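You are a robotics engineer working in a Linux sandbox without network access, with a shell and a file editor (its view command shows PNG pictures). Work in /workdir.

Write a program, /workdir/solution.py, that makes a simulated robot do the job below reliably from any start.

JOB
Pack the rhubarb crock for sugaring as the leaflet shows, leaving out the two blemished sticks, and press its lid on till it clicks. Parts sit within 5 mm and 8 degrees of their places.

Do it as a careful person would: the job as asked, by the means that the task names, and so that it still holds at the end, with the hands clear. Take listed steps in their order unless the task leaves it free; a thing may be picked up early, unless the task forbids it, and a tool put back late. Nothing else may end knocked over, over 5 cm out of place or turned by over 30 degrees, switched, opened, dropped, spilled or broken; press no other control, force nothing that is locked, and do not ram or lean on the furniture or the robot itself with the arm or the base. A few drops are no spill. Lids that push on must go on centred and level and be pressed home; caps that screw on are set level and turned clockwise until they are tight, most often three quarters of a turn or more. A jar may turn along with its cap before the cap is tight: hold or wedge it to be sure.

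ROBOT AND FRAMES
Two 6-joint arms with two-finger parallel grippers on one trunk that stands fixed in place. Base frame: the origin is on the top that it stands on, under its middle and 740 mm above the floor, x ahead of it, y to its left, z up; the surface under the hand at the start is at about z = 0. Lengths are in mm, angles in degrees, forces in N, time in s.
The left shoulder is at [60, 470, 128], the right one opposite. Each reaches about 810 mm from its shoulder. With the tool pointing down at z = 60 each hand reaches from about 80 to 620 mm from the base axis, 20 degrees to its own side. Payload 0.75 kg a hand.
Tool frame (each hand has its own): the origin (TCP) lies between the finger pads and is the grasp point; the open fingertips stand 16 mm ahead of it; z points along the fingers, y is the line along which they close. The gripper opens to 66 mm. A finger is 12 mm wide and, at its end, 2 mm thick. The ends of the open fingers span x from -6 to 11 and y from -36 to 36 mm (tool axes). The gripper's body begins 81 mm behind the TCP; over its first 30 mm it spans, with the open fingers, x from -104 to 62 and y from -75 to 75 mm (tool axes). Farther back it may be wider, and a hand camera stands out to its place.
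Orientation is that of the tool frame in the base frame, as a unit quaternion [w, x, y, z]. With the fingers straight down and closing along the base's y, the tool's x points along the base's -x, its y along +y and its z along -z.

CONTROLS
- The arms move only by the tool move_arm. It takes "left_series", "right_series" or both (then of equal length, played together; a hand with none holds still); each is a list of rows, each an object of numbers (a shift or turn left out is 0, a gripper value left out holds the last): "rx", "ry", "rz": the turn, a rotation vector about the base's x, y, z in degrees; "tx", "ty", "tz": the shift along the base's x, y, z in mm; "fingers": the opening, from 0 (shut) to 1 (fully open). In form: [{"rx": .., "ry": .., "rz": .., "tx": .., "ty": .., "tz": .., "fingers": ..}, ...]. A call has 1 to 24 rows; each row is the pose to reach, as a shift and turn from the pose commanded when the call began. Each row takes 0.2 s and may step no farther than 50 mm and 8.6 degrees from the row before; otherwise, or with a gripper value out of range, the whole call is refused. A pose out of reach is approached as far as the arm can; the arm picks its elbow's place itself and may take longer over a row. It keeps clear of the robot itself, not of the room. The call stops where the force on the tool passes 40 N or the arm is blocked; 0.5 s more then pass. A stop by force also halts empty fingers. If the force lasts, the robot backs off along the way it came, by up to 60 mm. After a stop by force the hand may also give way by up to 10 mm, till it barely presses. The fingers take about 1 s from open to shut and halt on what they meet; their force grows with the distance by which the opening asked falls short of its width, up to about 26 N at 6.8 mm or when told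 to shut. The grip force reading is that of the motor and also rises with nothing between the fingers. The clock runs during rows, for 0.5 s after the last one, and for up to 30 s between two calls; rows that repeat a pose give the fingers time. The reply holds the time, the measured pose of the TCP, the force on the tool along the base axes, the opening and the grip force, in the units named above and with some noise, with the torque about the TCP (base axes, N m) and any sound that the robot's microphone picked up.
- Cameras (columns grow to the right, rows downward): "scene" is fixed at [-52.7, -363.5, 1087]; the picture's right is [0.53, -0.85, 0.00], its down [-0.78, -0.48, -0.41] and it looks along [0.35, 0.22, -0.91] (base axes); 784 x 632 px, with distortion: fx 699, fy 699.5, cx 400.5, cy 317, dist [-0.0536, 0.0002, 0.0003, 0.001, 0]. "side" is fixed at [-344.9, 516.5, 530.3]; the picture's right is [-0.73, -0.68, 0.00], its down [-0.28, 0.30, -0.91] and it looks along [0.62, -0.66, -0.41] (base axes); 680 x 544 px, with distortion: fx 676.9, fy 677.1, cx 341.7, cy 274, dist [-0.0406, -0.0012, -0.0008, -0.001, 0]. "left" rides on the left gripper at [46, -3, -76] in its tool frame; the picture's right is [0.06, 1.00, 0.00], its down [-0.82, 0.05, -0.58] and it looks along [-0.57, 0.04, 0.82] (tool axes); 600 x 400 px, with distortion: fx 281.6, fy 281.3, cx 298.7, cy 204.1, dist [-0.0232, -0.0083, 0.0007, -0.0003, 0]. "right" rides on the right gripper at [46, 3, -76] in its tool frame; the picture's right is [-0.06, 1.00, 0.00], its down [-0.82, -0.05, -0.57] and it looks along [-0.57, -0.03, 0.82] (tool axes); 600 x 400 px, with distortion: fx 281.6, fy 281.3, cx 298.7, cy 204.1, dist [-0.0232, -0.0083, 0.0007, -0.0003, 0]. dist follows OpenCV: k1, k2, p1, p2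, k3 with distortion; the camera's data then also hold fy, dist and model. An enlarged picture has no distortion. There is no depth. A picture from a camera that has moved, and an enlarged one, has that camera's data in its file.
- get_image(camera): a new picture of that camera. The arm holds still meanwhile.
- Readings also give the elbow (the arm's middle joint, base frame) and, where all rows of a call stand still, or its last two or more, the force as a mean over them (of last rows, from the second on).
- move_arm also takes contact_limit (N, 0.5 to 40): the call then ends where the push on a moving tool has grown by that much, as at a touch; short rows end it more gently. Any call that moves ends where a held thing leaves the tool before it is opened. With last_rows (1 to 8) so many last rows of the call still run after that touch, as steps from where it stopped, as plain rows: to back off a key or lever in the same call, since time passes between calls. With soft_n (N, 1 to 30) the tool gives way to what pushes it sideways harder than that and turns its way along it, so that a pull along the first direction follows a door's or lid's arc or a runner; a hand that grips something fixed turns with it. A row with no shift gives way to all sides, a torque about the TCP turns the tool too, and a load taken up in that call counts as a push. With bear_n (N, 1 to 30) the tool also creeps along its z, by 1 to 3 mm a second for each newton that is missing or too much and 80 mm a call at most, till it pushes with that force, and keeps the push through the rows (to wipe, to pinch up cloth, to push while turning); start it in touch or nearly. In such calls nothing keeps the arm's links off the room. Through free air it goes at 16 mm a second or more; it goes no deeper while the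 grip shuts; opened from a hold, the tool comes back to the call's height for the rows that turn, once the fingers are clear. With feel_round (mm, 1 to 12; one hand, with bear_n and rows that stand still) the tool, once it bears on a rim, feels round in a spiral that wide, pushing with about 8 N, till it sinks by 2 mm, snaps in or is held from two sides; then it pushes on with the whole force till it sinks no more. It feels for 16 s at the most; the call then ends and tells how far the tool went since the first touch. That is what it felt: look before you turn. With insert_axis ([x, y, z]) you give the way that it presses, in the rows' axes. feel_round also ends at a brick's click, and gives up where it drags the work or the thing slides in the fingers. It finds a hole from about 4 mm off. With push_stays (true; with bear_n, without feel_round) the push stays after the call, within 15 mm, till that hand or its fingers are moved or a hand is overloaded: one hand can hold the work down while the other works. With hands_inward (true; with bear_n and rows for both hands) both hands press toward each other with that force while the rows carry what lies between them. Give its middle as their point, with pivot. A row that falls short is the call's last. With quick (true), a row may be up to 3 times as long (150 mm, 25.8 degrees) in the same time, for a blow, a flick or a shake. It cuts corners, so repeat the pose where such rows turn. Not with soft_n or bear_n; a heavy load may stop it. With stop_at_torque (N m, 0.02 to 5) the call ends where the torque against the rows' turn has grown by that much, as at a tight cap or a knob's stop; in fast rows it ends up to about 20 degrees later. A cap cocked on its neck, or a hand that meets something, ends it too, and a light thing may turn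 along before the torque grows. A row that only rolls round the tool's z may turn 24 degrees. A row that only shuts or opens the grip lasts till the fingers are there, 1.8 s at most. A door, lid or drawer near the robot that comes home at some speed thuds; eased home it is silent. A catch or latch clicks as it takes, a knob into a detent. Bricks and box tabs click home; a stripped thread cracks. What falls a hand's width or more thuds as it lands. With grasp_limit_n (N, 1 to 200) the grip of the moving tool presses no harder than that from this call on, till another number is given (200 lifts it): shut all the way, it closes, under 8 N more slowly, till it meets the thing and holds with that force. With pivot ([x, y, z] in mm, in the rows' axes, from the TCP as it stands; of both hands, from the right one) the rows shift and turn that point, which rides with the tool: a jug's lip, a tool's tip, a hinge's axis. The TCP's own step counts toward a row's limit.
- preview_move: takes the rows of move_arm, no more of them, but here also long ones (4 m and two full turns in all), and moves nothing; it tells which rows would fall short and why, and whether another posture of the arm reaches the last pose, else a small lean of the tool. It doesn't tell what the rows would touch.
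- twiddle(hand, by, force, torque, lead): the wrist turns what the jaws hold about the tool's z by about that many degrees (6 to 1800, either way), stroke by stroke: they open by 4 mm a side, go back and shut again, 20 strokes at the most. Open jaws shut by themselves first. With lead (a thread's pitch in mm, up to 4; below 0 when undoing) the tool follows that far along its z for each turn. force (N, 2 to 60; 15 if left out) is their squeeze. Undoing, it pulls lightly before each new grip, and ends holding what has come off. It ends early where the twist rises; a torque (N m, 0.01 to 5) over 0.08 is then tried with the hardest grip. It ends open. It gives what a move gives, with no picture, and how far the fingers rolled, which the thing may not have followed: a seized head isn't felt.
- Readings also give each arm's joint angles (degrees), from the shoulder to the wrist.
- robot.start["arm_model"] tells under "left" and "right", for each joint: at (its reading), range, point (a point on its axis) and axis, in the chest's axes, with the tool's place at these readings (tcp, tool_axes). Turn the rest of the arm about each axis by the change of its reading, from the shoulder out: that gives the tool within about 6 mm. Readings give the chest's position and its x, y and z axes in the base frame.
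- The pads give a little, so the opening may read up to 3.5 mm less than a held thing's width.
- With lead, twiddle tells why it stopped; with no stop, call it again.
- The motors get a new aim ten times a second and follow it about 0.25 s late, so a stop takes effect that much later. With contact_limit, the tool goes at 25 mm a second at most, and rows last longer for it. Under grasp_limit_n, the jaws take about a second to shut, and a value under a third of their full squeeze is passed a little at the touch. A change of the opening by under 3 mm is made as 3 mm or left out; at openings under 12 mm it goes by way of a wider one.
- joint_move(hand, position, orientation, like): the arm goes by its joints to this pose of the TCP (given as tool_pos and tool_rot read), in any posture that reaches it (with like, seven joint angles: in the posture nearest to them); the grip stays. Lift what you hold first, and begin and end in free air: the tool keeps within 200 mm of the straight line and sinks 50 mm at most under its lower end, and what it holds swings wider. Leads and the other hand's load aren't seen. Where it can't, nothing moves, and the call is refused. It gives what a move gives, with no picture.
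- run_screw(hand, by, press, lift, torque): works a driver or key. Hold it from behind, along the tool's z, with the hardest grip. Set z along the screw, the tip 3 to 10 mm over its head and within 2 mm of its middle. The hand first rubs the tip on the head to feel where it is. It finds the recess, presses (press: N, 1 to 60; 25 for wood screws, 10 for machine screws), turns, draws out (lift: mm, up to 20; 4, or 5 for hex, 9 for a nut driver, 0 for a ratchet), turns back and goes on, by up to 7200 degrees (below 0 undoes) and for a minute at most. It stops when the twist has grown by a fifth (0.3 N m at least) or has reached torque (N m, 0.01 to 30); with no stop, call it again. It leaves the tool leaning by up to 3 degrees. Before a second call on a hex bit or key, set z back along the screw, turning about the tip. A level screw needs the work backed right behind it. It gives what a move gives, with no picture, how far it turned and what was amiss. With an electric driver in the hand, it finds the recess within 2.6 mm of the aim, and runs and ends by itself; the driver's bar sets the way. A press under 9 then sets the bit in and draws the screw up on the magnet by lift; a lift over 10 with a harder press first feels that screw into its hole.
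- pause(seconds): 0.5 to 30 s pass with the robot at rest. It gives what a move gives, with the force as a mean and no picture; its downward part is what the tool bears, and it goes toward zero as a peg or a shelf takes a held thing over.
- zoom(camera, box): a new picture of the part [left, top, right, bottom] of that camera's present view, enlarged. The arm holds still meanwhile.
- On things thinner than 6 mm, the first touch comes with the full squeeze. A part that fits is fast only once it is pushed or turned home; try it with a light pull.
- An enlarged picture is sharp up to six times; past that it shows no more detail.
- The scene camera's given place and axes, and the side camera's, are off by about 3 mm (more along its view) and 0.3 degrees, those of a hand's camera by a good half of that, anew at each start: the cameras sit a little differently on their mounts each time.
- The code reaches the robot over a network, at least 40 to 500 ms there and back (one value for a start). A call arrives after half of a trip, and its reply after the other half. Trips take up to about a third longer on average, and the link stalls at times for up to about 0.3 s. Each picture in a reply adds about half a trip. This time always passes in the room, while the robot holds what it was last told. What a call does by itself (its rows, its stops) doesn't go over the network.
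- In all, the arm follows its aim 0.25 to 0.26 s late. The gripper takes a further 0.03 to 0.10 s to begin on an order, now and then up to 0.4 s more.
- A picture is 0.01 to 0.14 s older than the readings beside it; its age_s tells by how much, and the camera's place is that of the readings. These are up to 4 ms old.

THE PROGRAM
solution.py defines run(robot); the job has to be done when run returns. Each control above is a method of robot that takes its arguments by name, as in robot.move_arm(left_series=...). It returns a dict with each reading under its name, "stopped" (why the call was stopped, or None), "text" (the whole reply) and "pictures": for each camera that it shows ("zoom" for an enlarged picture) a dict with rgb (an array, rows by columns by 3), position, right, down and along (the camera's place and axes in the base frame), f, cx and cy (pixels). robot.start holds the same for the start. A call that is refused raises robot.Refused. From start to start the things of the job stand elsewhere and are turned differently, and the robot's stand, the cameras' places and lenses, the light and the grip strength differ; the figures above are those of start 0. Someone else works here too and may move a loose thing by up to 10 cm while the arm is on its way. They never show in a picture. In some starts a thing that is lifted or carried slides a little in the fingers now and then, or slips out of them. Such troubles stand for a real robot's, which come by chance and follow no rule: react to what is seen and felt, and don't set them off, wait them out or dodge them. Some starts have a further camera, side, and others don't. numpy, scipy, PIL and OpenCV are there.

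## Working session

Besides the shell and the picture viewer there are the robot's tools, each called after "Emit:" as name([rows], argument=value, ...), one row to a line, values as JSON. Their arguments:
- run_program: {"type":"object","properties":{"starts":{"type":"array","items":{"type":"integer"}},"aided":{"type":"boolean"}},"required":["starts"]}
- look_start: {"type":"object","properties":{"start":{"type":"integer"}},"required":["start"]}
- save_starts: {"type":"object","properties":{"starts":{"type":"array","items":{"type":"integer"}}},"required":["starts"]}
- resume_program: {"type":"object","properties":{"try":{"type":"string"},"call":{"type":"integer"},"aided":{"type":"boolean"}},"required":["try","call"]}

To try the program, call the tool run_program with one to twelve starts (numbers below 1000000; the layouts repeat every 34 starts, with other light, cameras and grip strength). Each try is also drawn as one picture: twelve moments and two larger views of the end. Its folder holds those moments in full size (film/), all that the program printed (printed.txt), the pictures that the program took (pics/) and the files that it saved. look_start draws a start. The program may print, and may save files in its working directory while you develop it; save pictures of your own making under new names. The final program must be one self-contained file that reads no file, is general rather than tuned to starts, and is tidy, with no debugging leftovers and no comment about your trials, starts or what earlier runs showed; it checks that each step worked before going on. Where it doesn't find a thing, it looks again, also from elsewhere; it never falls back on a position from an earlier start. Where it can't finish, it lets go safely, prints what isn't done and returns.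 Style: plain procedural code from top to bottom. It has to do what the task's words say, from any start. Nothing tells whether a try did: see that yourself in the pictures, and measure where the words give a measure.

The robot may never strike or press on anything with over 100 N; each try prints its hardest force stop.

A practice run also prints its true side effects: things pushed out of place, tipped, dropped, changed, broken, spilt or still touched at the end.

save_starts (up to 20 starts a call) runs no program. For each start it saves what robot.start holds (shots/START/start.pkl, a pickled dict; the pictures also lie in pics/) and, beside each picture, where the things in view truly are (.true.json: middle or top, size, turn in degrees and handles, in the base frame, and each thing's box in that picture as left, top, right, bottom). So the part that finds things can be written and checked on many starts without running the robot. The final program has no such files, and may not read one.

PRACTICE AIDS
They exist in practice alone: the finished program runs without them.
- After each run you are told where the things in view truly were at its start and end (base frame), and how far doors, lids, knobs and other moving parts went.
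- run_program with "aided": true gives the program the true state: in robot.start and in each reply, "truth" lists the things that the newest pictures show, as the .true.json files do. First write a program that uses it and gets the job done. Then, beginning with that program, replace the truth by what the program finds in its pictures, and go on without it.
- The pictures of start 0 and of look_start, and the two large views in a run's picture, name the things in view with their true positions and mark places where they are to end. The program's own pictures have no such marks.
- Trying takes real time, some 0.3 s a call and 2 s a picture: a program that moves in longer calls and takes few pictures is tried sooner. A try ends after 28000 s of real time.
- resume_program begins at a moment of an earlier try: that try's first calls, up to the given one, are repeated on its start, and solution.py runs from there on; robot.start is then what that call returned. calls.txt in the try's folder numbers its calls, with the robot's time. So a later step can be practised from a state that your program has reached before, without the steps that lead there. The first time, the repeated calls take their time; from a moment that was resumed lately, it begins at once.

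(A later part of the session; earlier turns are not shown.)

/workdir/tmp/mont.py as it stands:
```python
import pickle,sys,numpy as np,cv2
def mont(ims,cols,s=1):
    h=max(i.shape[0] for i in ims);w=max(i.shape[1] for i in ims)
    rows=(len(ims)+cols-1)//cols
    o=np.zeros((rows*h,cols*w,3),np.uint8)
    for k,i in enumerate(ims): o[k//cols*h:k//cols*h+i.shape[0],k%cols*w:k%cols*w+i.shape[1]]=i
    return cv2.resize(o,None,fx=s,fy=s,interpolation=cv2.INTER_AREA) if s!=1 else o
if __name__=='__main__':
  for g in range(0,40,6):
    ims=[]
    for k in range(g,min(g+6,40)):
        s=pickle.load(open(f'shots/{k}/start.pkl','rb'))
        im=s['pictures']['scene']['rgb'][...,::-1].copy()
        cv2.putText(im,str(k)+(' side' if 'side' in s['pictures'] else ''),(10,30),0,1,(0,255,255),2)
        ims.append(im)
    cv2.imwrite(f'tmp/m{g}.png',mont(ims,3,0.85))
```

Emit:
run_program(starts=[4,38], aided=true)

```text
start 4: the program ran to its end; ended at 87 s after 103 calls; force stops 0; side effects: none; picture: runs/005_start4/film.png
truly, at the start (base frame, mm): glass crock middle [281.0, -167.0, 28.0], turned -91.0 degrees; drain grid middle [134.0, -214.0, 35.0], turned 112.0 degrees; sound rhubarb stick middle [142.0, 236.0, 13.0], turned -154.0 degrees; sound rhubarb stick middle [397.0, 249.0, 17.0], turned 50.0 degrees; sound rhubarb stick middle [205.0, 66.0, 17.0], turned -70.0 degrees; sound rhubarb stick middle [259.0, 204.0, 17.0], turned -18.0 degrees; sound rhubarb stick middle [104.0, 6.0, 9.0], turned 104.0 degrees; sound rhubarb stick middle [268.0, 285.0, 9.0], turned 172.0 degrees; sound rhubarb stick middle [398.0, 133.0, 17.0], turned -42.0 degrees; sound rhubarb stick middle [373.0, -54.0, 15.0], turned 170.0 degrees; crock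 weight middle [333.0, -328.0, 11.0], turned -6.0 degrees; crock lid middle [359.0, -513.0, 29.0], turned -31.0 degrees; rhubarb board middle [300.0, 100.0, 4.0], turned -90.0 degrees; blemished rhubarb stick middle [363.0, 46.0, 17.0], turned -1.0 degrees; blemished rhubarb stick middle [237.0, 154.0, 17.0], turned -2.0 degrees; rhubarb crock leaflet middle [571.0, -130.0, 133.0], turned -91.0 degrees
truly, at the end (base frame, mm): glass crock middle [281.0, -167.0, 28.0], turned -91.0 degrees; drain grid middle [134.0, -214.0, 35.0], turned 112.0 degrees; sound rhubarb stick middle [142.0, 236.0, 13.0], turned -154.0 degrees; sound rhubarb stick middle [397.0, 249.0, 17.0], turned 50.0 degrees; sound rhubarb stick middle [205.0, 66.0, 17.0], turned -70.0 degrees; sound rhubarb stick middle [259.0, 204.0, 17.0], turned -18.0 degrees; sound rhubarb stick middle [104.0, 6.0, 9.0], turned 104.0 degrees; sound rhubarb stick middle [268.0, 285.0, 9.0], turned 172.0 degrees; sound rhubarb stick middle [398.0, 133.0, 17.0], turned -42.0 degrees; sound rhubarb stick middle [373.0, -54.0, 15.0], turned 170.0 degrees; crock weight middle [333.0, -328.0, 11.0], turned -6.0 degrees; crock lid middle [359.0, -513.0, 29.0], turned -31.0 degrees; screw band middle [270.0, 350.0, 10.0], turned -90.0 degrees; glass jar lid middle [337.0, 430.0, 8.0], turned -90.0 degrees; glass jar lid middle [261.0, 430.0, 8.0], turned -90.0 degrees; screw band middle [353.0, 350.0, 10.0], turned -90.0 degrees
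158.1] err [0.7 2.6 5.7] [0.5  0.51 0.07] None [0.7, 0.3, 4.6] 66.0 0.0
right go [ 113.6 -198.6  217.4] err [-0.2 -1.6 -6.3] [-0.61 -0.19  0.45] None [-0.5, -6.1, -3.3] 66.0 0.0
right go [ 108.3 -239.4  148.6] err [0.2 2.3 2.6] [-0.84 -0.46 -0.22] None [-0.8, 6.1, 1.5] 66.0 0.0
right go [ 118.1 -204.4  132.3] err [-1.  -4.7 -2.2] [ 0.54 -0.43  0.23] None [-1.1, -7.0, -1.6] 66.0 0.1
right go [  91.5 -223.2  118.4] err [1.2 4.1 2.9] [-0.08 -0.65  0.05] None [1.4, 6.5, -0.3] 66.0 0.1
right go [  92.7 -201.1  132.9] err [-0.6 -4.4 -3. ] [ 0.13  0.63 -0.37] None [0.2, -6.5, -2.5] 66.0 0.0
right go [ 114.1 -221.7  229.2] err [ 0.4  3.8 -5. ] [-1.27 -0.76 -0.02] None [0.2, 1.0, -4.8] 66.0 0.0
right go [  92.3 -174.5  179.6] err [-1.  -2.8  5.7] [0.78 0.08 0.06] None [-0.5, -7.5, -3.2] 66.0 0.1
right go [  96.4 -150.1  181. ] err [ 0.2  1.1 -0.5] [-0.14 -0.78  0.32] None [-1.2, -7.9, -3.3] 66.0 0.0
right go [ 103.1 -186.7  187.5] err [-0.6  3.9 -0.8] [-0.43  0.01  0.25] None [0.8, 8.0, 2.1] 66.0 0.0
right go [ 127.9 -202.1  132.1] err [ 0.8 -1.6  0.5] [ 0.33 -0.08 -0.41] None [2.3, 7.2, 0.9] 66.0 0.1
right go [ 147.1 -178.4  137.4] err [-1.6 -5.  -0.6] [-0.26 -0.44  0.06] None [-2.9, -5.7, -1.1] 66.0 0.1
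right go [ 135.5 -175.7  197.3] err [  6.6  -0.6 -33.4] [1.23 7.44 7.72] None [1.6, 1.6, -5.5] 66.0 0.1
right go [223.8 -16.7 237.7] err [ -71.9 -146.1  -62.3] [ 1.74 -5.01 21.41] None [-2.5, -6.4, -3.7] 66.0 0.2
right go [ 216.5 -109.4  201.9] err [-62.9 -52.  -25.6] [ 3.02 -1.72 36.99] None [-1.5, -5.9, -3.4] 66.0 0.2
right go [ 287.2 -166.2  191.2] err [-128.5    4.1  -14.5] [  0.18 -11.21  50.91] None [-2.8, -6.2, -3.4] 66.0 0.1
right go [ 210.9 -195.1  248.2] err [-50.6  32.7 -70.9] [ 4.5  -7.28 66.42] None [-2.3, -6.3, -3.9] 66.0 0.1
right go [ 240.4 -218.1  245.9] err [-77.7  55.5 -67.9] [-7.21 -3.92 65.7 ] None [-0.8, -1.7, -0.9] 66.0 0.2
right go [ 198.1 -128.8  183.4] err [-33.5 -34.2  -5.4] [ 6.38 -0.52 41.43] None [-0.5, -3.3, -2.7] 66.0 0.0
right go [240.7 -87.5 175.1] err [-70.1 -70.6   2.4] [-0.5  -0.07 16.28] None [-3.0, -7.2, -3.4] 66.0 0.0
right go [ 177.9 -191.3  227.3] err [ 1.9  1.4 -4.6] [-0.35  0.62 -0.61] None [-0.1, 0.0, -4.7] 66.0 0.2
right go [ 122.7 -188.9  149. ] err [ 3.4 -0.8 10.2] [ 1.11 -0.28 -0.34] None [1.2, 0.1, 4.5] 66.0 0.1
right go [ 154.2 -183.   170.4] err [-3.7 -1.6 -4.1] [-0.42  0.93  0.05] None [-3.2, -6.5, -2.5] 66.0 0.1
right go [ 144.9 -209.1  120.7] err [2.4 2.6 0.9] [-0.47  0.22 -0.2 ] None [3.2, 7.6, 1.4] 66.0 0.1

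start 38: the program ran to its end; ended at 74 s after 103 calls; force stops 0; side effects: none; picture: runs/005_start38/film.png
truly, at the start (base frame, mm): glass crock middle [281.0, -167.0, 28.0], turned -91.0 degrees; drain grid middle [134.0, -214.0, 35.0], turned 112.0 degrees; sound rhubarb stick middle [142.0, 236.0, 13.0], turned -154.0 degrees; sound rhubarb stick middle [397.0, 249.0, 17.0], turned 50.0 degrees; sound rhubarb stick middle [205.0, 66.0, 17.0], turned -70.0 degrees; sound rhubarb stick middle [259.0, 204.0, 17.0], turned -18.0 degrees; sound rhubarb stick middle [104.0, 6.0, 9.0], turned 104.0 degrees; sound rhubarb stick middle [268.0, 285.0, 9.0], turned 172.0 degrees; sound rhubarb stick middle [398.0, 133.0, 17.0], turned -42.0 degrees; sound rhubarb stick middle [373.0, -54.0, 15.0], turned 170.0 degrees; crock weight middle [333.0, -328.0, 11.0], turned -6.0 degrees; crock lid middle [359.0, -513.0, 29.0], turned -31.0 degrees; blemished rhubarb stick middle [363.0, 46.0, 17.0], turned -1.0 degrees; rhubarb board middle [300.0, 100.0, 4.0], turned -90.0 degrees; blemished rhubarb stick middle [237.0, 154.0, 17.0], turned -2.0 degrees; rhubarb crock leaflet middle [571.0, -130.0, 133.0], turned -91.0 degrees
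truly, at the end (base frame, mm): glass crock middle [281.0, -167.0, 28.0], turned -91.0 degrees; drain grid middle [134.0, -214.0, 35.0], turned 112.0 degrees; sound rhubarb stick middle [142.0, 236.0, 13.0], turned -154.0 degrees; sound rhubarb stick middle [397.0, 249.0, 17.0], turned 50.0 degrees; sound rhubarb stick middle [205.0, 66.0, 17.0], turned -70.0 degrees; sound rhubarb stick middle [259.0, 204.0, 17.0], turned -18.0 degrees; sound rhubarb stick middle [104.0, 6.0, 9.0], turned 104.0 degrees; sound rhubarb stick middle [268.0, 285.0, 9.0], turned 172.0 degrees; sound rhubarb stick middle [398.0, 133.0, 17.0], turned -42.0 degrees; sound rhubarb stick middle [373.0, -54.0, 15.0], turned 170.0 degrees; crock weight middle [333.0, -328.0, 11.0], turned -6.0 degrees; crock lid middle [359.0, -513.0, 29.0], turned -31.0 degrees; screw band middle [270.0, 350.0, 10.0], turned -90.0 degrees; glass jar lid middle [337.0, 430.0, 8.0], turned -90.0 degrees; glass jar lid middle [261.0, 430.0, 8.0], turned -90.0 degrees; screw band middle [353.0, 350.0, 10.0], turned -90.0 degrees
58.1] err [0.3 2.3 6.2] [ 0.54 -0.13  0.19] None [0.3, 0.5, 2.9] 66.1 0.1
right go [ 113.6 -198.6  217.4] err [-0.3 -2.2 -5.4] [-0.15  0.15  0.12] None [0.0, -7.4, -3.2] 66.1 0.0
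right go [ 108.3 -239.4  148.6] err [0.4 2.1 2.2] [-0.91 -0.4   0.19] None [0.9, 6.7, 2.2] 66.1 0.0
right go [ 118.1 -204.4  132.3] err [-0.7 -3.5 -1.7] [ 0.4  -0.36  0.11] None [-1.4, -6.6, -4.0] 66.1 0.1
right go [  91.5 -223.2  118.4] err [1.5 4.6 1.6] [-0.1  -0.54  0.05] None [1.0, 6.4, 0.0] 66.1 0.0
right go [  92.7 -201.1  132.9] err [-1.4 -5.  -1.4] [ 0.16  0.39 -0.58] None [0.7, -7.0, -2.3] 66.1 0.0
right go [ 114.1 -221.7  229.2] err [ 1.2  3.9 -5.7] [-1.12 -0.42  0.09] None [0.3, 0.6, -5.3] 66.1 0.0
right go [  92.3 -174.5  179.6] err [-1.4 -4.5  4.6] [ 0.37 -0.04  0.38] None [0.0, -6.8, -2.5] 66.1 0.1
right go [  96.4 -150.1  181. ] err [ 0.6  1.5 -0.3] [ 0.23 -0.79  0.47] None [-0.3, -8.2, -3.8] 66.1 0.1
right go [ 103.1 -186.7  187.5] err [-0.3  4.  -0.3] [-0.72 -0.22 -0.41] None [1.2, 8.2, 2.8] 66.1 0.0
right go [ 127.9 -202.1  132.1] err [-0.7 -1.4  2. ] [0.37 0.17 0.  ] None [2.1, 8.0, 2.2] 66.1 0.0
right go [ 147.1 -178.4  137.4] err [-0.7 -5.2 -1.6] [-0.5  -0.53  0.23] None [-2.7, -5.7, -1.8] 66.1 0.1
right go [ 135.5 -175.7  197.3] err [  7.3  -0.7 -35.6] [1.56 7.39 7.66] None [0.9, 0.9, -6.1] 66.1 0.1
right go [223.8 -16.7 237.7] err [ -72.3 -146.   -63.2] [ 1.75 -5.27 21.56] None [-0.7, -6.2, -3.8] 66.1 0.0
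right go [ 216.5 -109.4  201.9] err [-61.9 -51.5 -26.9] [ 3.14 -1.68 36.67] None [-2.4, -6.7, -3.5] 66.1 0.1
right go [ 287.2 -166.2  191.2] err [-126.3    4.1  -15.9] [  0.15 -11.18  50.43] None [-2.3, -6.8, -3.7] 66.1 0.1
right go [ 210.9 -195.1  248.2] err [-48.1  32.3 -71.8] [ 4.85 -7.37 65.67] None [-1.5, -6.0, -3.4] 66.1 0.0
right go [ 240.4 -218.1  245.9] err [-75.5  54.7 -69.1] [-6.83 -3.81 64.98] None [-2.5, -5.0, -4.5] 66.1 0.0
right go [ 198.1 -128.8  183.4] err [-32.1 -34.6  -6.1] [ 6.53 -0.6  41.11] None [-2.8, -4.5, -3.4] 66.1 0.3
right go [240.7 -87.5 175.1] err [-67.8 -71.4   2. ] [-0.18 -0.13 15.55] None [-2.0, -6.2, -3.2] 66.1 0.1
right go [ 177.9 -191.3  227.3] err [ 2.4  4.  -4.3] [-1.08  0.57 -0.44] None [0.6, 0.7, -4.4] 66.1 0.0
right go [ 122.7 -188.9  149. ] err [ 1.7 -1.   8.6] [ 0.94  0.43 -0.1 ] None [2.1, 5.1, 3.2] 66.1 0.0
right go [ 154.2 -183.   170.4] err [-3.8 -1.5 -2.5] [-0.02  1.08  0.12] None [-2.5, -6.6, -3.2] 66.1 0.0
right go [ 144.9 -209.1  120.7] err [ 2.2  1.6 -0.5] [-0.47  0.33 -0.2 ] None [2.8, 8.3, 0.5] 66.1 0.0
```

```bash
cd /workdir; cat > tmp/cal.py <<'E'
import pickle,sys,numpy as np,cv2
from scipy.spatial.transform import Rotation as Rot
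from scipy.optimize import least_squares
np.set_printoptions(precision=2,suppress=True,linewidth=180)
def rot(q): return Rot.from_quat([q[1],q[2],q[3],q[0]]).as_matrix()
def camR(c): 
    u,s,v=np.linalg.svd(np.c_[c['right'],c['down'],c['along']]); return u@v
def holes(im):
    g=cv2.GaussianBlur(im.min(2).astype(np.float32),(0,0),0.8)
    bg=cv2.morphologyEx(g,cv2.MORPH_CLOSE,cv2.getStructuringElement(cv2.MORPH_ELLIPSE,(21,21)))
    d=(bg-g)/bg
    n,l,st,ce=cv2.connectedComponentsWithStats((d>0.3).astype(np.uint8))
    o=[]
    for i in range(1,n):
        x,y,w,h,a=st[i]
        if a<8 or a>300 or w>22 or h>22 or a<0.55*w*h: continue
        if bg[int(ce[i,1]),int(ce[i,0])]<0.8*np.percentile(g,97): continue
        o.append(ce[i])
    return np.array(o)
I=np.array([(i,j) for i in range(-3,4) for j in range(-3,4) if i or j],float)
def fit(c,centre,yaw,pitch=13.,z=6.):
    im=cv2.imdecode(c['rgb'],1); h=holes(im)
    if len(h)<25: return None
    Rg=Rot.from_euler('z',yaw,degrees=True).as_matrix()
    P=np.c_[I*pitch,np.zeros(len(I))]@Rg.T+[centre[0],centre[1],z]
    R=camR(c); t=c['position']
    def pr(R,t): 
        q=(P-t)@R; return q[:,:2]/q[:,2:]*c['f']+[c['cx'],c['cy']]
    best=None
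    rays=np.c_[(h-[c['cx'],c['cy']])/c['f'],np.ones(len(h))]@R.T
    W=t+rays*((z-t[2])/rays[:,2:])
    # lattice indexing by homography growth
    m=np.median(W,0)
    for dx in np.arange(-12,13,3):
      for dy in np.arange(-12,13,3):
       for s in (.92,1,1.08):
        for dyaw in (-4,0,4):
          Q=((W-m)@Rg@Rot.from_euler('z',dyaw,degrees=True).as_matrix())[:,:2]*s+[dx,dy]
          d=np.linalg.norm(Q[:,None]-I[None]*pitch,axis=2)
          sc=np.exp(-(d.min(1)/3)**2).sum()
          if best is None or sc>best[0]: best=(sc,d.argmin(1),d.min(1))
    j=best[1]; ok=best[2]<4
    for it in range(3):
        f=lambda x:(pr(Rot.from_rotvec(x[:3]).as_matrix()@R,t+x[3:])[j[ok]]-h[ok]).ravel()
        x=least_squares(f,np.zeros(6),loss='soft_l1',x_scale=[.01]*3+[1]*3).x
        R=Rot.from_rotvec(x[:3]).as_matrix()@R;t=t+x[3:]
        d=np.linalg.norm(h[:,None]-pr(R,t)[None],axis=2); j=d.argmin(1); ok=d.min(1)<2
    return R,t,ok.sum(),np.sqrt((d.min(1)[ok]**2).mean())
if __name__=='__main__':
  for run in sys.argv[1:]:
    L=pickle.load(open(run+'/log.pkl','rb'))
    g=[t for t in L[0][1]['truth'] if t['name']=='drain grid'][0]
    out=[]
    for tag,e in L:
        if tag!='pic': r=e; continue
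        if e['tag'] not in('cal','grid'): continue
        o=fit(e,g['centre'],g['yaw'])
        if o is None: continue
        R,t,n,rms=o
        dR=R@camR(e).T
        if e['tag']=='grid': print(e['cam'],t-e['position'],Rot.from_matrix(dR).as_rotvec(degrees=True),n,rms); continue
        p=np.array(r['right_tool_pos']); pt=t+dR@(p-e['position'])
        print(np.array(r['right_joint angles'])[[0,1,3,4,5,6]],'dp',pt-p,'dr',Rot.from_matrix(dR).as_rotvec(degrees=True),n,round(rms,2))
        if n>30: out.append((r['right_joint angles'],p,rot(r['right_tool_rot']),pt,dR@rot(r['right_tool_rot'])))
    pickle.dump((L[0][1]['arm_model'],out),open(run+'/cal.pkl','wb'))
E
python3 tmp/cal.py runs/005_start4 | head -26;  python3 tmp/cal.py runs/005_start38 | head -18
```

```text
scene [ 4.6  -4.52 -7.85] [-0.    0.35 -0.27] 47 0.1095304008621375
side [26.61 11.22 -0.97] [-0.16 -0.18 -0.08] 27 0.12770306074595889
[ 72.6 -25.3 136.    1.2  60.8  53.9] dp [ 3.19 -6.32 -5.26] dr [-1.38  1.02  3.68] 40 0.15
[ 87.5 -12.6 124.4  -7.7  70.6  52.8] dp [-0.24  3.86 -5.34] dr [-2.27  1.38  3.46] 36 0.12
[ 70.  -17.2 123.1   4.   76.8  13.3] dp [ 0.99 -4.92 -4.32] dr [-0.74  2.07  3.86] 45 0.16
[ 78.1 -19.3 129.1  -7.5  66.6   6.7] dp [14.5  -1.06 -5.55] dr [-2.3   1.52  3.5 ] 30 0.13
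[ 69.1 -11.2 123.7  -5.2  80.1 -22.9] dp [11.56 -1.32 -3.92] dr [-1.32  2.97  3.31] 32 0.11
[ 63.2  -6.  115.8   8.8  80.3 -50.2] dp [-1.53 -4.3  -2.47] dr [-0.06  2.53  3.77] 40 0.11
[ 44.3 -20.2 118.7  -1.7  82.4 -85.8] dp [-3.23 -3.14 -4.07] dr [-0.34  2.41  3.89] 45 0.23
[ 38.3 -18.8 106.5   4.7  98.3 -91. ] dp [-3.38 -1.62 -2.75] dr [0.55 2.35 4.33] 45 0.19
[ 55.6 -11.5  97.8   8.1 102.8 -57.5] dp [-13.82  -7.76  -2.66] dr [0.15 2.56 4.39] 38 0.11
[ 72.7 -12.  115.7  -0.4  82.1 -25.8] dp [12.13 -0.96 -4.28] dr [-1.3   2.38  3.78] 37 0.12
[ 86.8  -7.5 103.5 -11.1  97.4   3.5] dp [ 2.23 -6.13 -4.89] dr [-2.78  2.59  3.48] 47 0.11
[ 80.7 -26.7 131.   -3.1  67.6  14.8] dp [ 2.25 -5.32 -5.58] dr [-1.91  1.01  3.8 ] 44 0.25
[ 82.2 -12.2 122.7  -6.3  72.3  48.8] dp [16.14 -2.23 -5.03] dr [-2.14  1.86  3.54] 30 0.1
[ 79.8 -12.  124.4   3.7  73.5  59. ] dp [ 3.02 -7.19 -4.22] dr [-0.95  1.83  3.68] 46 0.32
[ 90.7  -9.9 121.1 -10.4  75.7  90.4] dp [ 5.53 -9.52 -4.59] dr [-2.53  1.43  3.41] 44 0.36
[ 75.7 -17.1 108.8   2.7  91.4  87.8] dp [ 3.   -7.44 -4.17] dr [-0.84  1.89  4.23] 47 0.14
[ 88.7  -7.2 107.1  -7.1  87.  117.3] dp [ 4.79 -9.65 -4.33] dr [-2.23  1.65  3.77] 44 0.12
[ 84.1  -1.3 101.   -1.1  87.6 127.6] dp [  3.6  -10.02  -4.25] dr [-1.55  1.74  3.96] 44 0.11
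[ 79.  -12.6 111.8   3.8  80.4 137.6] dp [ 2.23 -9.1  -4.69] dr [-1.07  1.13  4.09] 45 0.26
[ 78.8 -14.  123.8  -4.8  68.2 156.2] dp [21.72 11.13 -5.08] dr [-1.97  0.94  3.6 ] 21 0.1
[ 68.3 -11.4 120.8   8.4  66.2 156.1] dp [ 0.66 -8.68 -4.74] dr [-0.72  0.94  3.84] 42 0.11
[ 75.5 -12.  115.7  -1.8  71.3 175.4] dp [ 0.86 -9.78 -5.44] dr [-1.76  0.83  3.81] 46 0.11
[ 74.  -10.1 111.6  -1.1  72.6 175.3] dp [  5.97 -21.77  -5.51] dr [-1.58  0.89  3.85] 38 0.12
[ 73.6  -9.6 110.9  -0.9  73.  175.3] dp [  5.48 -21.85  -5.32] dr [-1.49  0.8   3.91] 38 0.14
scene [2.03 4.57 2.37] [-0.11  0.27  0.04] 47 0.0701272319634399
side [-9.18 -0.52  2.39] [-0.09  0.22 -0.35] 20 0.477489241339759
[ 72.7 -24.8 136.2   1.2  60.1  53.7] dp [ 3.15 -7.62 -5.67] dr [-1.5   0.95  3.46] 43 0.25
[ 87.3 -12.5 124.1  -7.8  71.   52.9] dp [ 5.19 -9.63 -5.36] dr [-2.34  1.44  3.31] 45 0.11
[ 70.  -16.7 122.9   4.   76.7  13.2] dp [ 2.39 -6.36 -4.36] dr [-0.87  2.03  3.71] 45 0.17
[ 78.2 -19.5 129.1  -7.4  67.    6.7] dp [ 3.93 -7.47 -6.03] dr [-2.19  1.46  3.38] 43 0.17
[ 69.2 -11.3 123.5  -5.   80.4 -22.4] dp [ 1.63 -7.18 -3.78] dr [-1.27  2.85  3.24] 38 0.13
[ 62.9  -6.  116.1   8.9  79.8 -50.7] dp [12.62 -0.24 -2.95] dr [-0.07  2.31  3.62] 36 0.21
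[ 44.8 -20.  118.3  -1.8  82.7 -85.5] dp [-0.54 -3.35 -4.83] dr [-0.2   2.36  3.77] 46 0.36
[ 37.8 -19.1 106.7   4.9  98.2 -91.5] dp [-0.81 -1.81 -3.27] dr [0.71 2.29 4.18] 45 0.19
[ 55.6 -11.2  97.9   8.  102.8 -57.7] dp [ 0.14 -3.84 -3.14] dr [0.23 2.4  4.22] 45 0.1
[ 73.  -12.3 115.9  -0.9  82.  -25.4] dp [ 2.26 -6.25 -4.42] dr [-1.55  2.25  3.65] 47 0.1
[ 86.6  -7.8 103.6 -10.7  97.3   3.6] dp [ 4.21 -7.75 -4.85] dr [-2.61  2.54  3.45] 47 0.12
[ 80.6 -26.6 131.   -3.1  67.6  14.5] dp [ 3.8  -7.04 -5.94] dr [-1.97  1.02  3.62] 44 0.21
[ 82.1 -12.  122.4  -6.2  72.5  48.7] dp [ 4.51 -9.24 -5.02] dr [-2.08  1.77  3.38] 45 0.12
[ 79.7 -11.8 124.4   3.8  73.4  58.9] dp [ 3.35 -8.85 -4.23] dr [-1.12  1.94  3.51] 45 0.12
[ 91.  -10.  121.  -10.6  76.   91. ] dp [  5.6  -11.12  -5.07] dr [-2.6   1.57  3.25] 45 0.44
[ 75.4 -17.  108.9   3.   91.3  87.3] dp [ 2.07 -8.33 -4.79] dr [-1.06  1.86  4.09] 47 0.16
```

```bash
cd /workdir; cat > tmp/cal2.py <<'E'
import pickle,sys,numpy as np
from scipy.spatial.transform import Rotation as Rot
from scipy.optimize import least_squares
np.set_printoptions(precision=2,suppress=True,linewidth=180)
J=[0,1,3,4,5,6]
def fk(m,q):
    R=np.eye(3);t=np.array([0,0,128.]);ax=[];pt=[]
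    for k,j in enumerate(J):
        a=np.array(m['axis'][j]);a/=np.linalg.norm(a);p=np.array(m['point'][j])
        ax.append(R@a);pt.append(R@p+t)
        Q=Rot.from_rotvec(a*np.radians(q[k]-m['at'][j])).as_matrix()
        t=t+R@(p-Q@p);R=R@Q
    return R@m['tcp']+t,R@np.array(m['tool_axes']).T,np.array(ax),np.array(pt)
def grav(p,ax,pt):
    ms=[(0.8,(pt[1]+pt[2])/2,1),(0.6,(pt[2]+pt[4])/2,2),(0.8,pt[4]*.55+p*.45,5)]
    return np.array([sum(np.cross(c-pt[k],[0,0,-9.8*m])@ax[k]/1000 for m,c,l in ms if k<=l) for k in range(6)])
for run in sys.argv[1:]:
    M,D=pickle.load(open(run+'/cal.pkl','rb')); m=M['right']
    F=[fk(m,np.array(d[0])[J]) for d in D]
    print('fk vs read',np.abs([f[0]-d[1] for f,d in zip(F,D)]).max(0))
    G=[grav(f[0],f[2],f[3]) for f in F]
    def res(x,use):
        o=[]
        for f,d,g in zip(F,D,G):
            dq=np.radians(x[:6]+use[0]*x[6:12]*g+use[1]*x[12:18]*np.tanh(g/.01))
            w=dq@f[2]; dp=(dq[:,None]*np.cross(f[2],f[0]-f[3])).sum(0)
            dp=dp+d[2]@x[18:21]+x[24:27]; w=w+d[2]@np.radians(x[21:24])+[0,0,np.radians(x[27])]
            o.append(np.r_[d[3]-d[1]-dp,np.degrees(Rot.from_matrix(d[4]@d[2].T).as_rotvec()-w)*4])
        return np.array(o)
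    for use in ((0,0),(1,0),(1,1)):
        pri=np.r_[[3]*6,[0,1,1,3,3,0],[0,1,1,1,1,0],[1.5]*3,[.2]*3,[.4]*3,.3]+1e-6
        s=least_squares(lambda x:np.r_[res(x*pri,use).ravel()/.3,x],np.zeros(28),loss='cauchy',f_scale=2)
        x=s.x*pri; r=res(x,use); ok=np.abs(r[:,:3]).max(1)<5
        print(use,'off',x[:6],'flex',x[6:12],'bl',x[12:18],'cam',x[18:24],'w',x[24:],'\n   rms',np.sqrt((r[ok]**2).mean(0))/[1,1,1,4,4,4],ok.sum())
    print(np.c_[np.array(G)[ok][:12,1:5],(r[ok]/[1,1,1,4,4,4])[:12]])
E
python3 tmp/cal2.py runs/005_start4 runs/005_start38
```

```text
fk vs read [0.48 0.37 0.52]
(0, 0) off [-0.46  0.04  0.35  1.19  1.39 -5.02] flex [-0. -0.  0.  0.  0.  0.] bl [-0. -0.  0.  0.  0. -0.] cam [-2.32  0.12  2.37 -0.23  0.02 -0.02] w [ 4.28 -1.68 -0.17 -0.41] 
   rms [0.19 0.27 0.39 0.11 0.08 0.04] 21
(1, 0) off [-0.53  0.31  0.81  1.19  1.34 -5.03] flex [-0.   -0.06 -0.16 -0.51 -0.18  0.  ] bl [-0.  0. -0. -0. -0.  0.] cam [-2.4   0.09  2.05 -0.23 -0.01 -0.02] w [ 3.79 -2.03 -0.33 -0.35] 
   rms [0.21 0.26 0.38 0.11 0.06 0.04] 21
(1, 1) off [-0.51  0.27  0.73  1.19  1.34 -5.02] flex [ 0.   -0.06 -0.16 -0.28 -0.08  0.  ] bl [ 0.    0.03  0.08 -0.02 -0.01  0.  ] cam [-2.41  0.1   2.03 -0.23 -0.01 -0.01] w [ 3.88 -2.03 -0.34 -0.36] 
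   rms [0.21 0.25 0.38 0.11 0.06 0.04] 21
[[ 1.82  3.13 -0.01  0.1   0.36 -0.06 -0.03 -0.07  0.07 -0.04]
 [ 2.52  3.08 -0.05 -0.03 -0.08  0.03 -0.11  0.02  0.03 -0.03]
 [ 3.41  2.92 -0.1  -0.12  0.31  0.12  0.36 -0.02 -0.03 -0.04]
 [ 2.35  3.19  0.02 -0.01 -0.04 -0.02  0.64  0.3  -0.04 -0.05]
 [ 2.45  3.16 -0.06 -0.07 -0.04  0.26  0.68  0.19 -0.02  0.03]
 [ 3.41  3.05  0.13 -0.16 -0.38  0.05 -0.49 -0.23 -0.04 -0.02]
 [ 1.79  3.23  0.03  0.1  -0.16 -0.14 -0.32 -0.05  0.08  0.01]
 [ 2.85  2.92 -0.04 -0.07  0.05  0.04 -0.2   0.02 -0.15 -0.04]
 [ 3.06  2.93  0.12 -0.09  0.04 -0.49 -0.5  -0.06 -0.09 -0.04]
 [ 2.64  3.19 -0.03 -0.04  0.06 -0.14  0.02  0.08  0.12  0.06]
 [ 3.48  3.1   0.09 -0.09 -0.06 -0.16 -0.47 -0.08  0.02  0.01]
 [ 4.03  3.1   0.01 -0.09 -0.34 -0.3  -0.76 -0.07 -0.06  0.04]]
fk vs read [0.48 0.39 0.53]
(0, 0) off [-0.39  0.03  0.39  1.26  1.38 -4.81] flex [-0.  0. -0.  0. -0.  0.] bl [ 0.  0. -0.  0. -0. -0.] cam [-1.3  -0.96  2.59 -0.08  0.04 -0.02] w [ 5.74 -1.99 -0.15 -0.42] 
   rms [0.19 0.27 0.37 0.11 0.07 0.03] 30
(1, 0) off [-0.43  0.28  0.79  1.26  1.35 -4.8 ] flex [ 0.   -0.05 -0.15 -0.34 -0.2  -0.  ] bl [-0.  0.  0.  0. -0. -0.] cam [-1.4  -0.97  2.33 -0.08  0.02 -0.02] w [ 5.4  -2.37 -0.32 -0.36] 
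   rms [0.19 0.27 0.34 0.11 0.06 0.03] 30
(1, 1) off [-0.41  0.25  0.72  1.26  1.36 -4.79] flex [-0.   -0.05 -0.15 -0.14 -0.   -0.  ] bl [-0.    0.03  0.08 -0.02 -0.02 -0.  ] cam [-1.41 -0.96  2.35 -0.08  0.01 -0.02] w [ 5.47 -2.41 -0.32 -0.38] 
   rms [0.19 0.27 0.34 0.11 0.05 0.03] 30
[[ 1.85  3.11 -0.01  0.1  -0.04  0.26  0.09 -0.05 -0.08 -0.08]
 [ 2.86  2.98  0.08 -0.03 -0.01 -0.3  -0.44 -0.01 -0.02 -0.04]
 [ 2.56  3.07 -0.05 -0.04  0.12  0.35  0.12  0.    0.03 -0.02]
 [ 2.31  3.09  0.08  0.04  0.08 -0.11 -0.49 -0.03  0.1  -0.03]
 [ 2.84  2.84  0.06 -0.15  0.04 -0.09  0.47  0.12 -0.04 -0.05]
 [ 2.37  3.19  0.02 -0.01  0.17 -0.11  0.19  0.33 -0.02 -0.02]
 [ 2.42  3.16 -0.06 -0.07  0.06  0.08  0.65  0.25  0.03  0.02]
 [ 3.11  3.11 -0.1  -0.11 -0.23  0.1   0.27  0.05 -0.03  0.04]
 [ 2.97  3.07  0.01 -0.07  0.19  0.14  0.11 -0.2   0.02 -0.03]
 [ 3.38  3.06  0.13 -0.16 -0.1  -0.09 -0.54 -0.08  0.02  0.03]
 [ 1.8   3.23  0.03  0.1  -0.1  -0.19 -0.22 -0.04  0.1   0.02]
 [ 2.92  3.    0.07 -0.04  0.06 -0.21 -0.17 -0.02  0.06 -0.04]]
```

```bash
cd /workdir; cat > tmp/plan.py <<'E'
import json,glob,pickle,numpy as np,cv2
from mont import mont
def things(k):
    th={}
    for kk in (k,k+34):
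      for f in glob.glob(f'/workdir/shots/{kk}/pics/*.true.json'):
        for t in json.load(open(f))['things']:
            if not any(u['name']==t['name'] and np.hypot(*np.subtract(u['centre'],t['centre'])[:2])<5 for u in th.values()): th[len(th)]=t
    return list(th.values())
if __name__=='__main__':
  ims=[]
  s=.3
  names=set()
  for k in range(34):
    im=np.full((230,370,3),255,np.uint8)
    px=lambda p:(int((520-p[1])*s*16),int((720-p[0])*s*16))
    for t in things(k):
        names.add((t['name'],tuple(t['size'])))
        c=np.array(t['centre'][:2]);a=np.radians(t['yaw']);R=np.array([[np.cos(a),-np.sin(a)],[np.sin(a),np.cos(a)]])
        P=c+(np.array([[1,1],[1,-1],[-1,-1],[-1,1]])*t['size'][:2]/2)@R.T
        col={'sound':(0,0,255),'blemi':(0,60,100),'glass':(255,0,0),'drain':(128,128,128)}.get(t['name'][:5],(0,160,0))
        cv2.polylines(im,[np.array([px(p) for p in P])],True,col,1,cv2.LINE_AA,4)
    for y in (470,-470): cv2.circle(im,px((60,y)),int(590*s*16),(200,200,200),1,cv2.LINE_AA,4);cv2.circle(im,px((60,y)),int(100*s*16),(0,0,0),1,cv2.LINE_AA,4)
    cv2.circle(im,px((0,0)),int(30*s*16),(0,0,0),1,cv2.LINE_AA,4)
    cv2.putText(im,str(k),(3,20),0,.7,(0,0,0),2); im[:,-1]=0;im[-1]=0
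    ims.append(im)
  cv2.imwrite('tmp/a.png',mont(ims,5)); print(names)
E
python3 tmp/plan.py; python3 - <<'E'
import cv2,sys
sys.path.insert(0,'tmp')
from mont import mont
cv2.imwrite('tmp/b.png',mont([cv2.imread(f'shots/{k}/pics/000_scene.png') for k in range(6,36)],6,.42))
E
```

```text
{('screw band', (51.0, 52.0, 20.0)), ('rhubarb board', (290.0, 250.0, 8.0)), ('rhubarb crock leaflet', (420.0, 193.0, 265.0)), ('drain grid', (99.0, 99.0, 70.0)), ('crock weight', (94.0, 94.0, 21.0)), ('glass crock', (113.0, 113.0, 56.0)), ('crock lid', (121.0, 121.0, 58.0)), ('sound rhubarb stick', (97.0, 21.0, 18.0)), ('glass jar lid', (44.0, 44.0, 16.0)), ('blemished rhubarb stick', (93.0, 21.0, 18.0)), ('filled jam jar', (60.0, 52.0, 74.0))}
```

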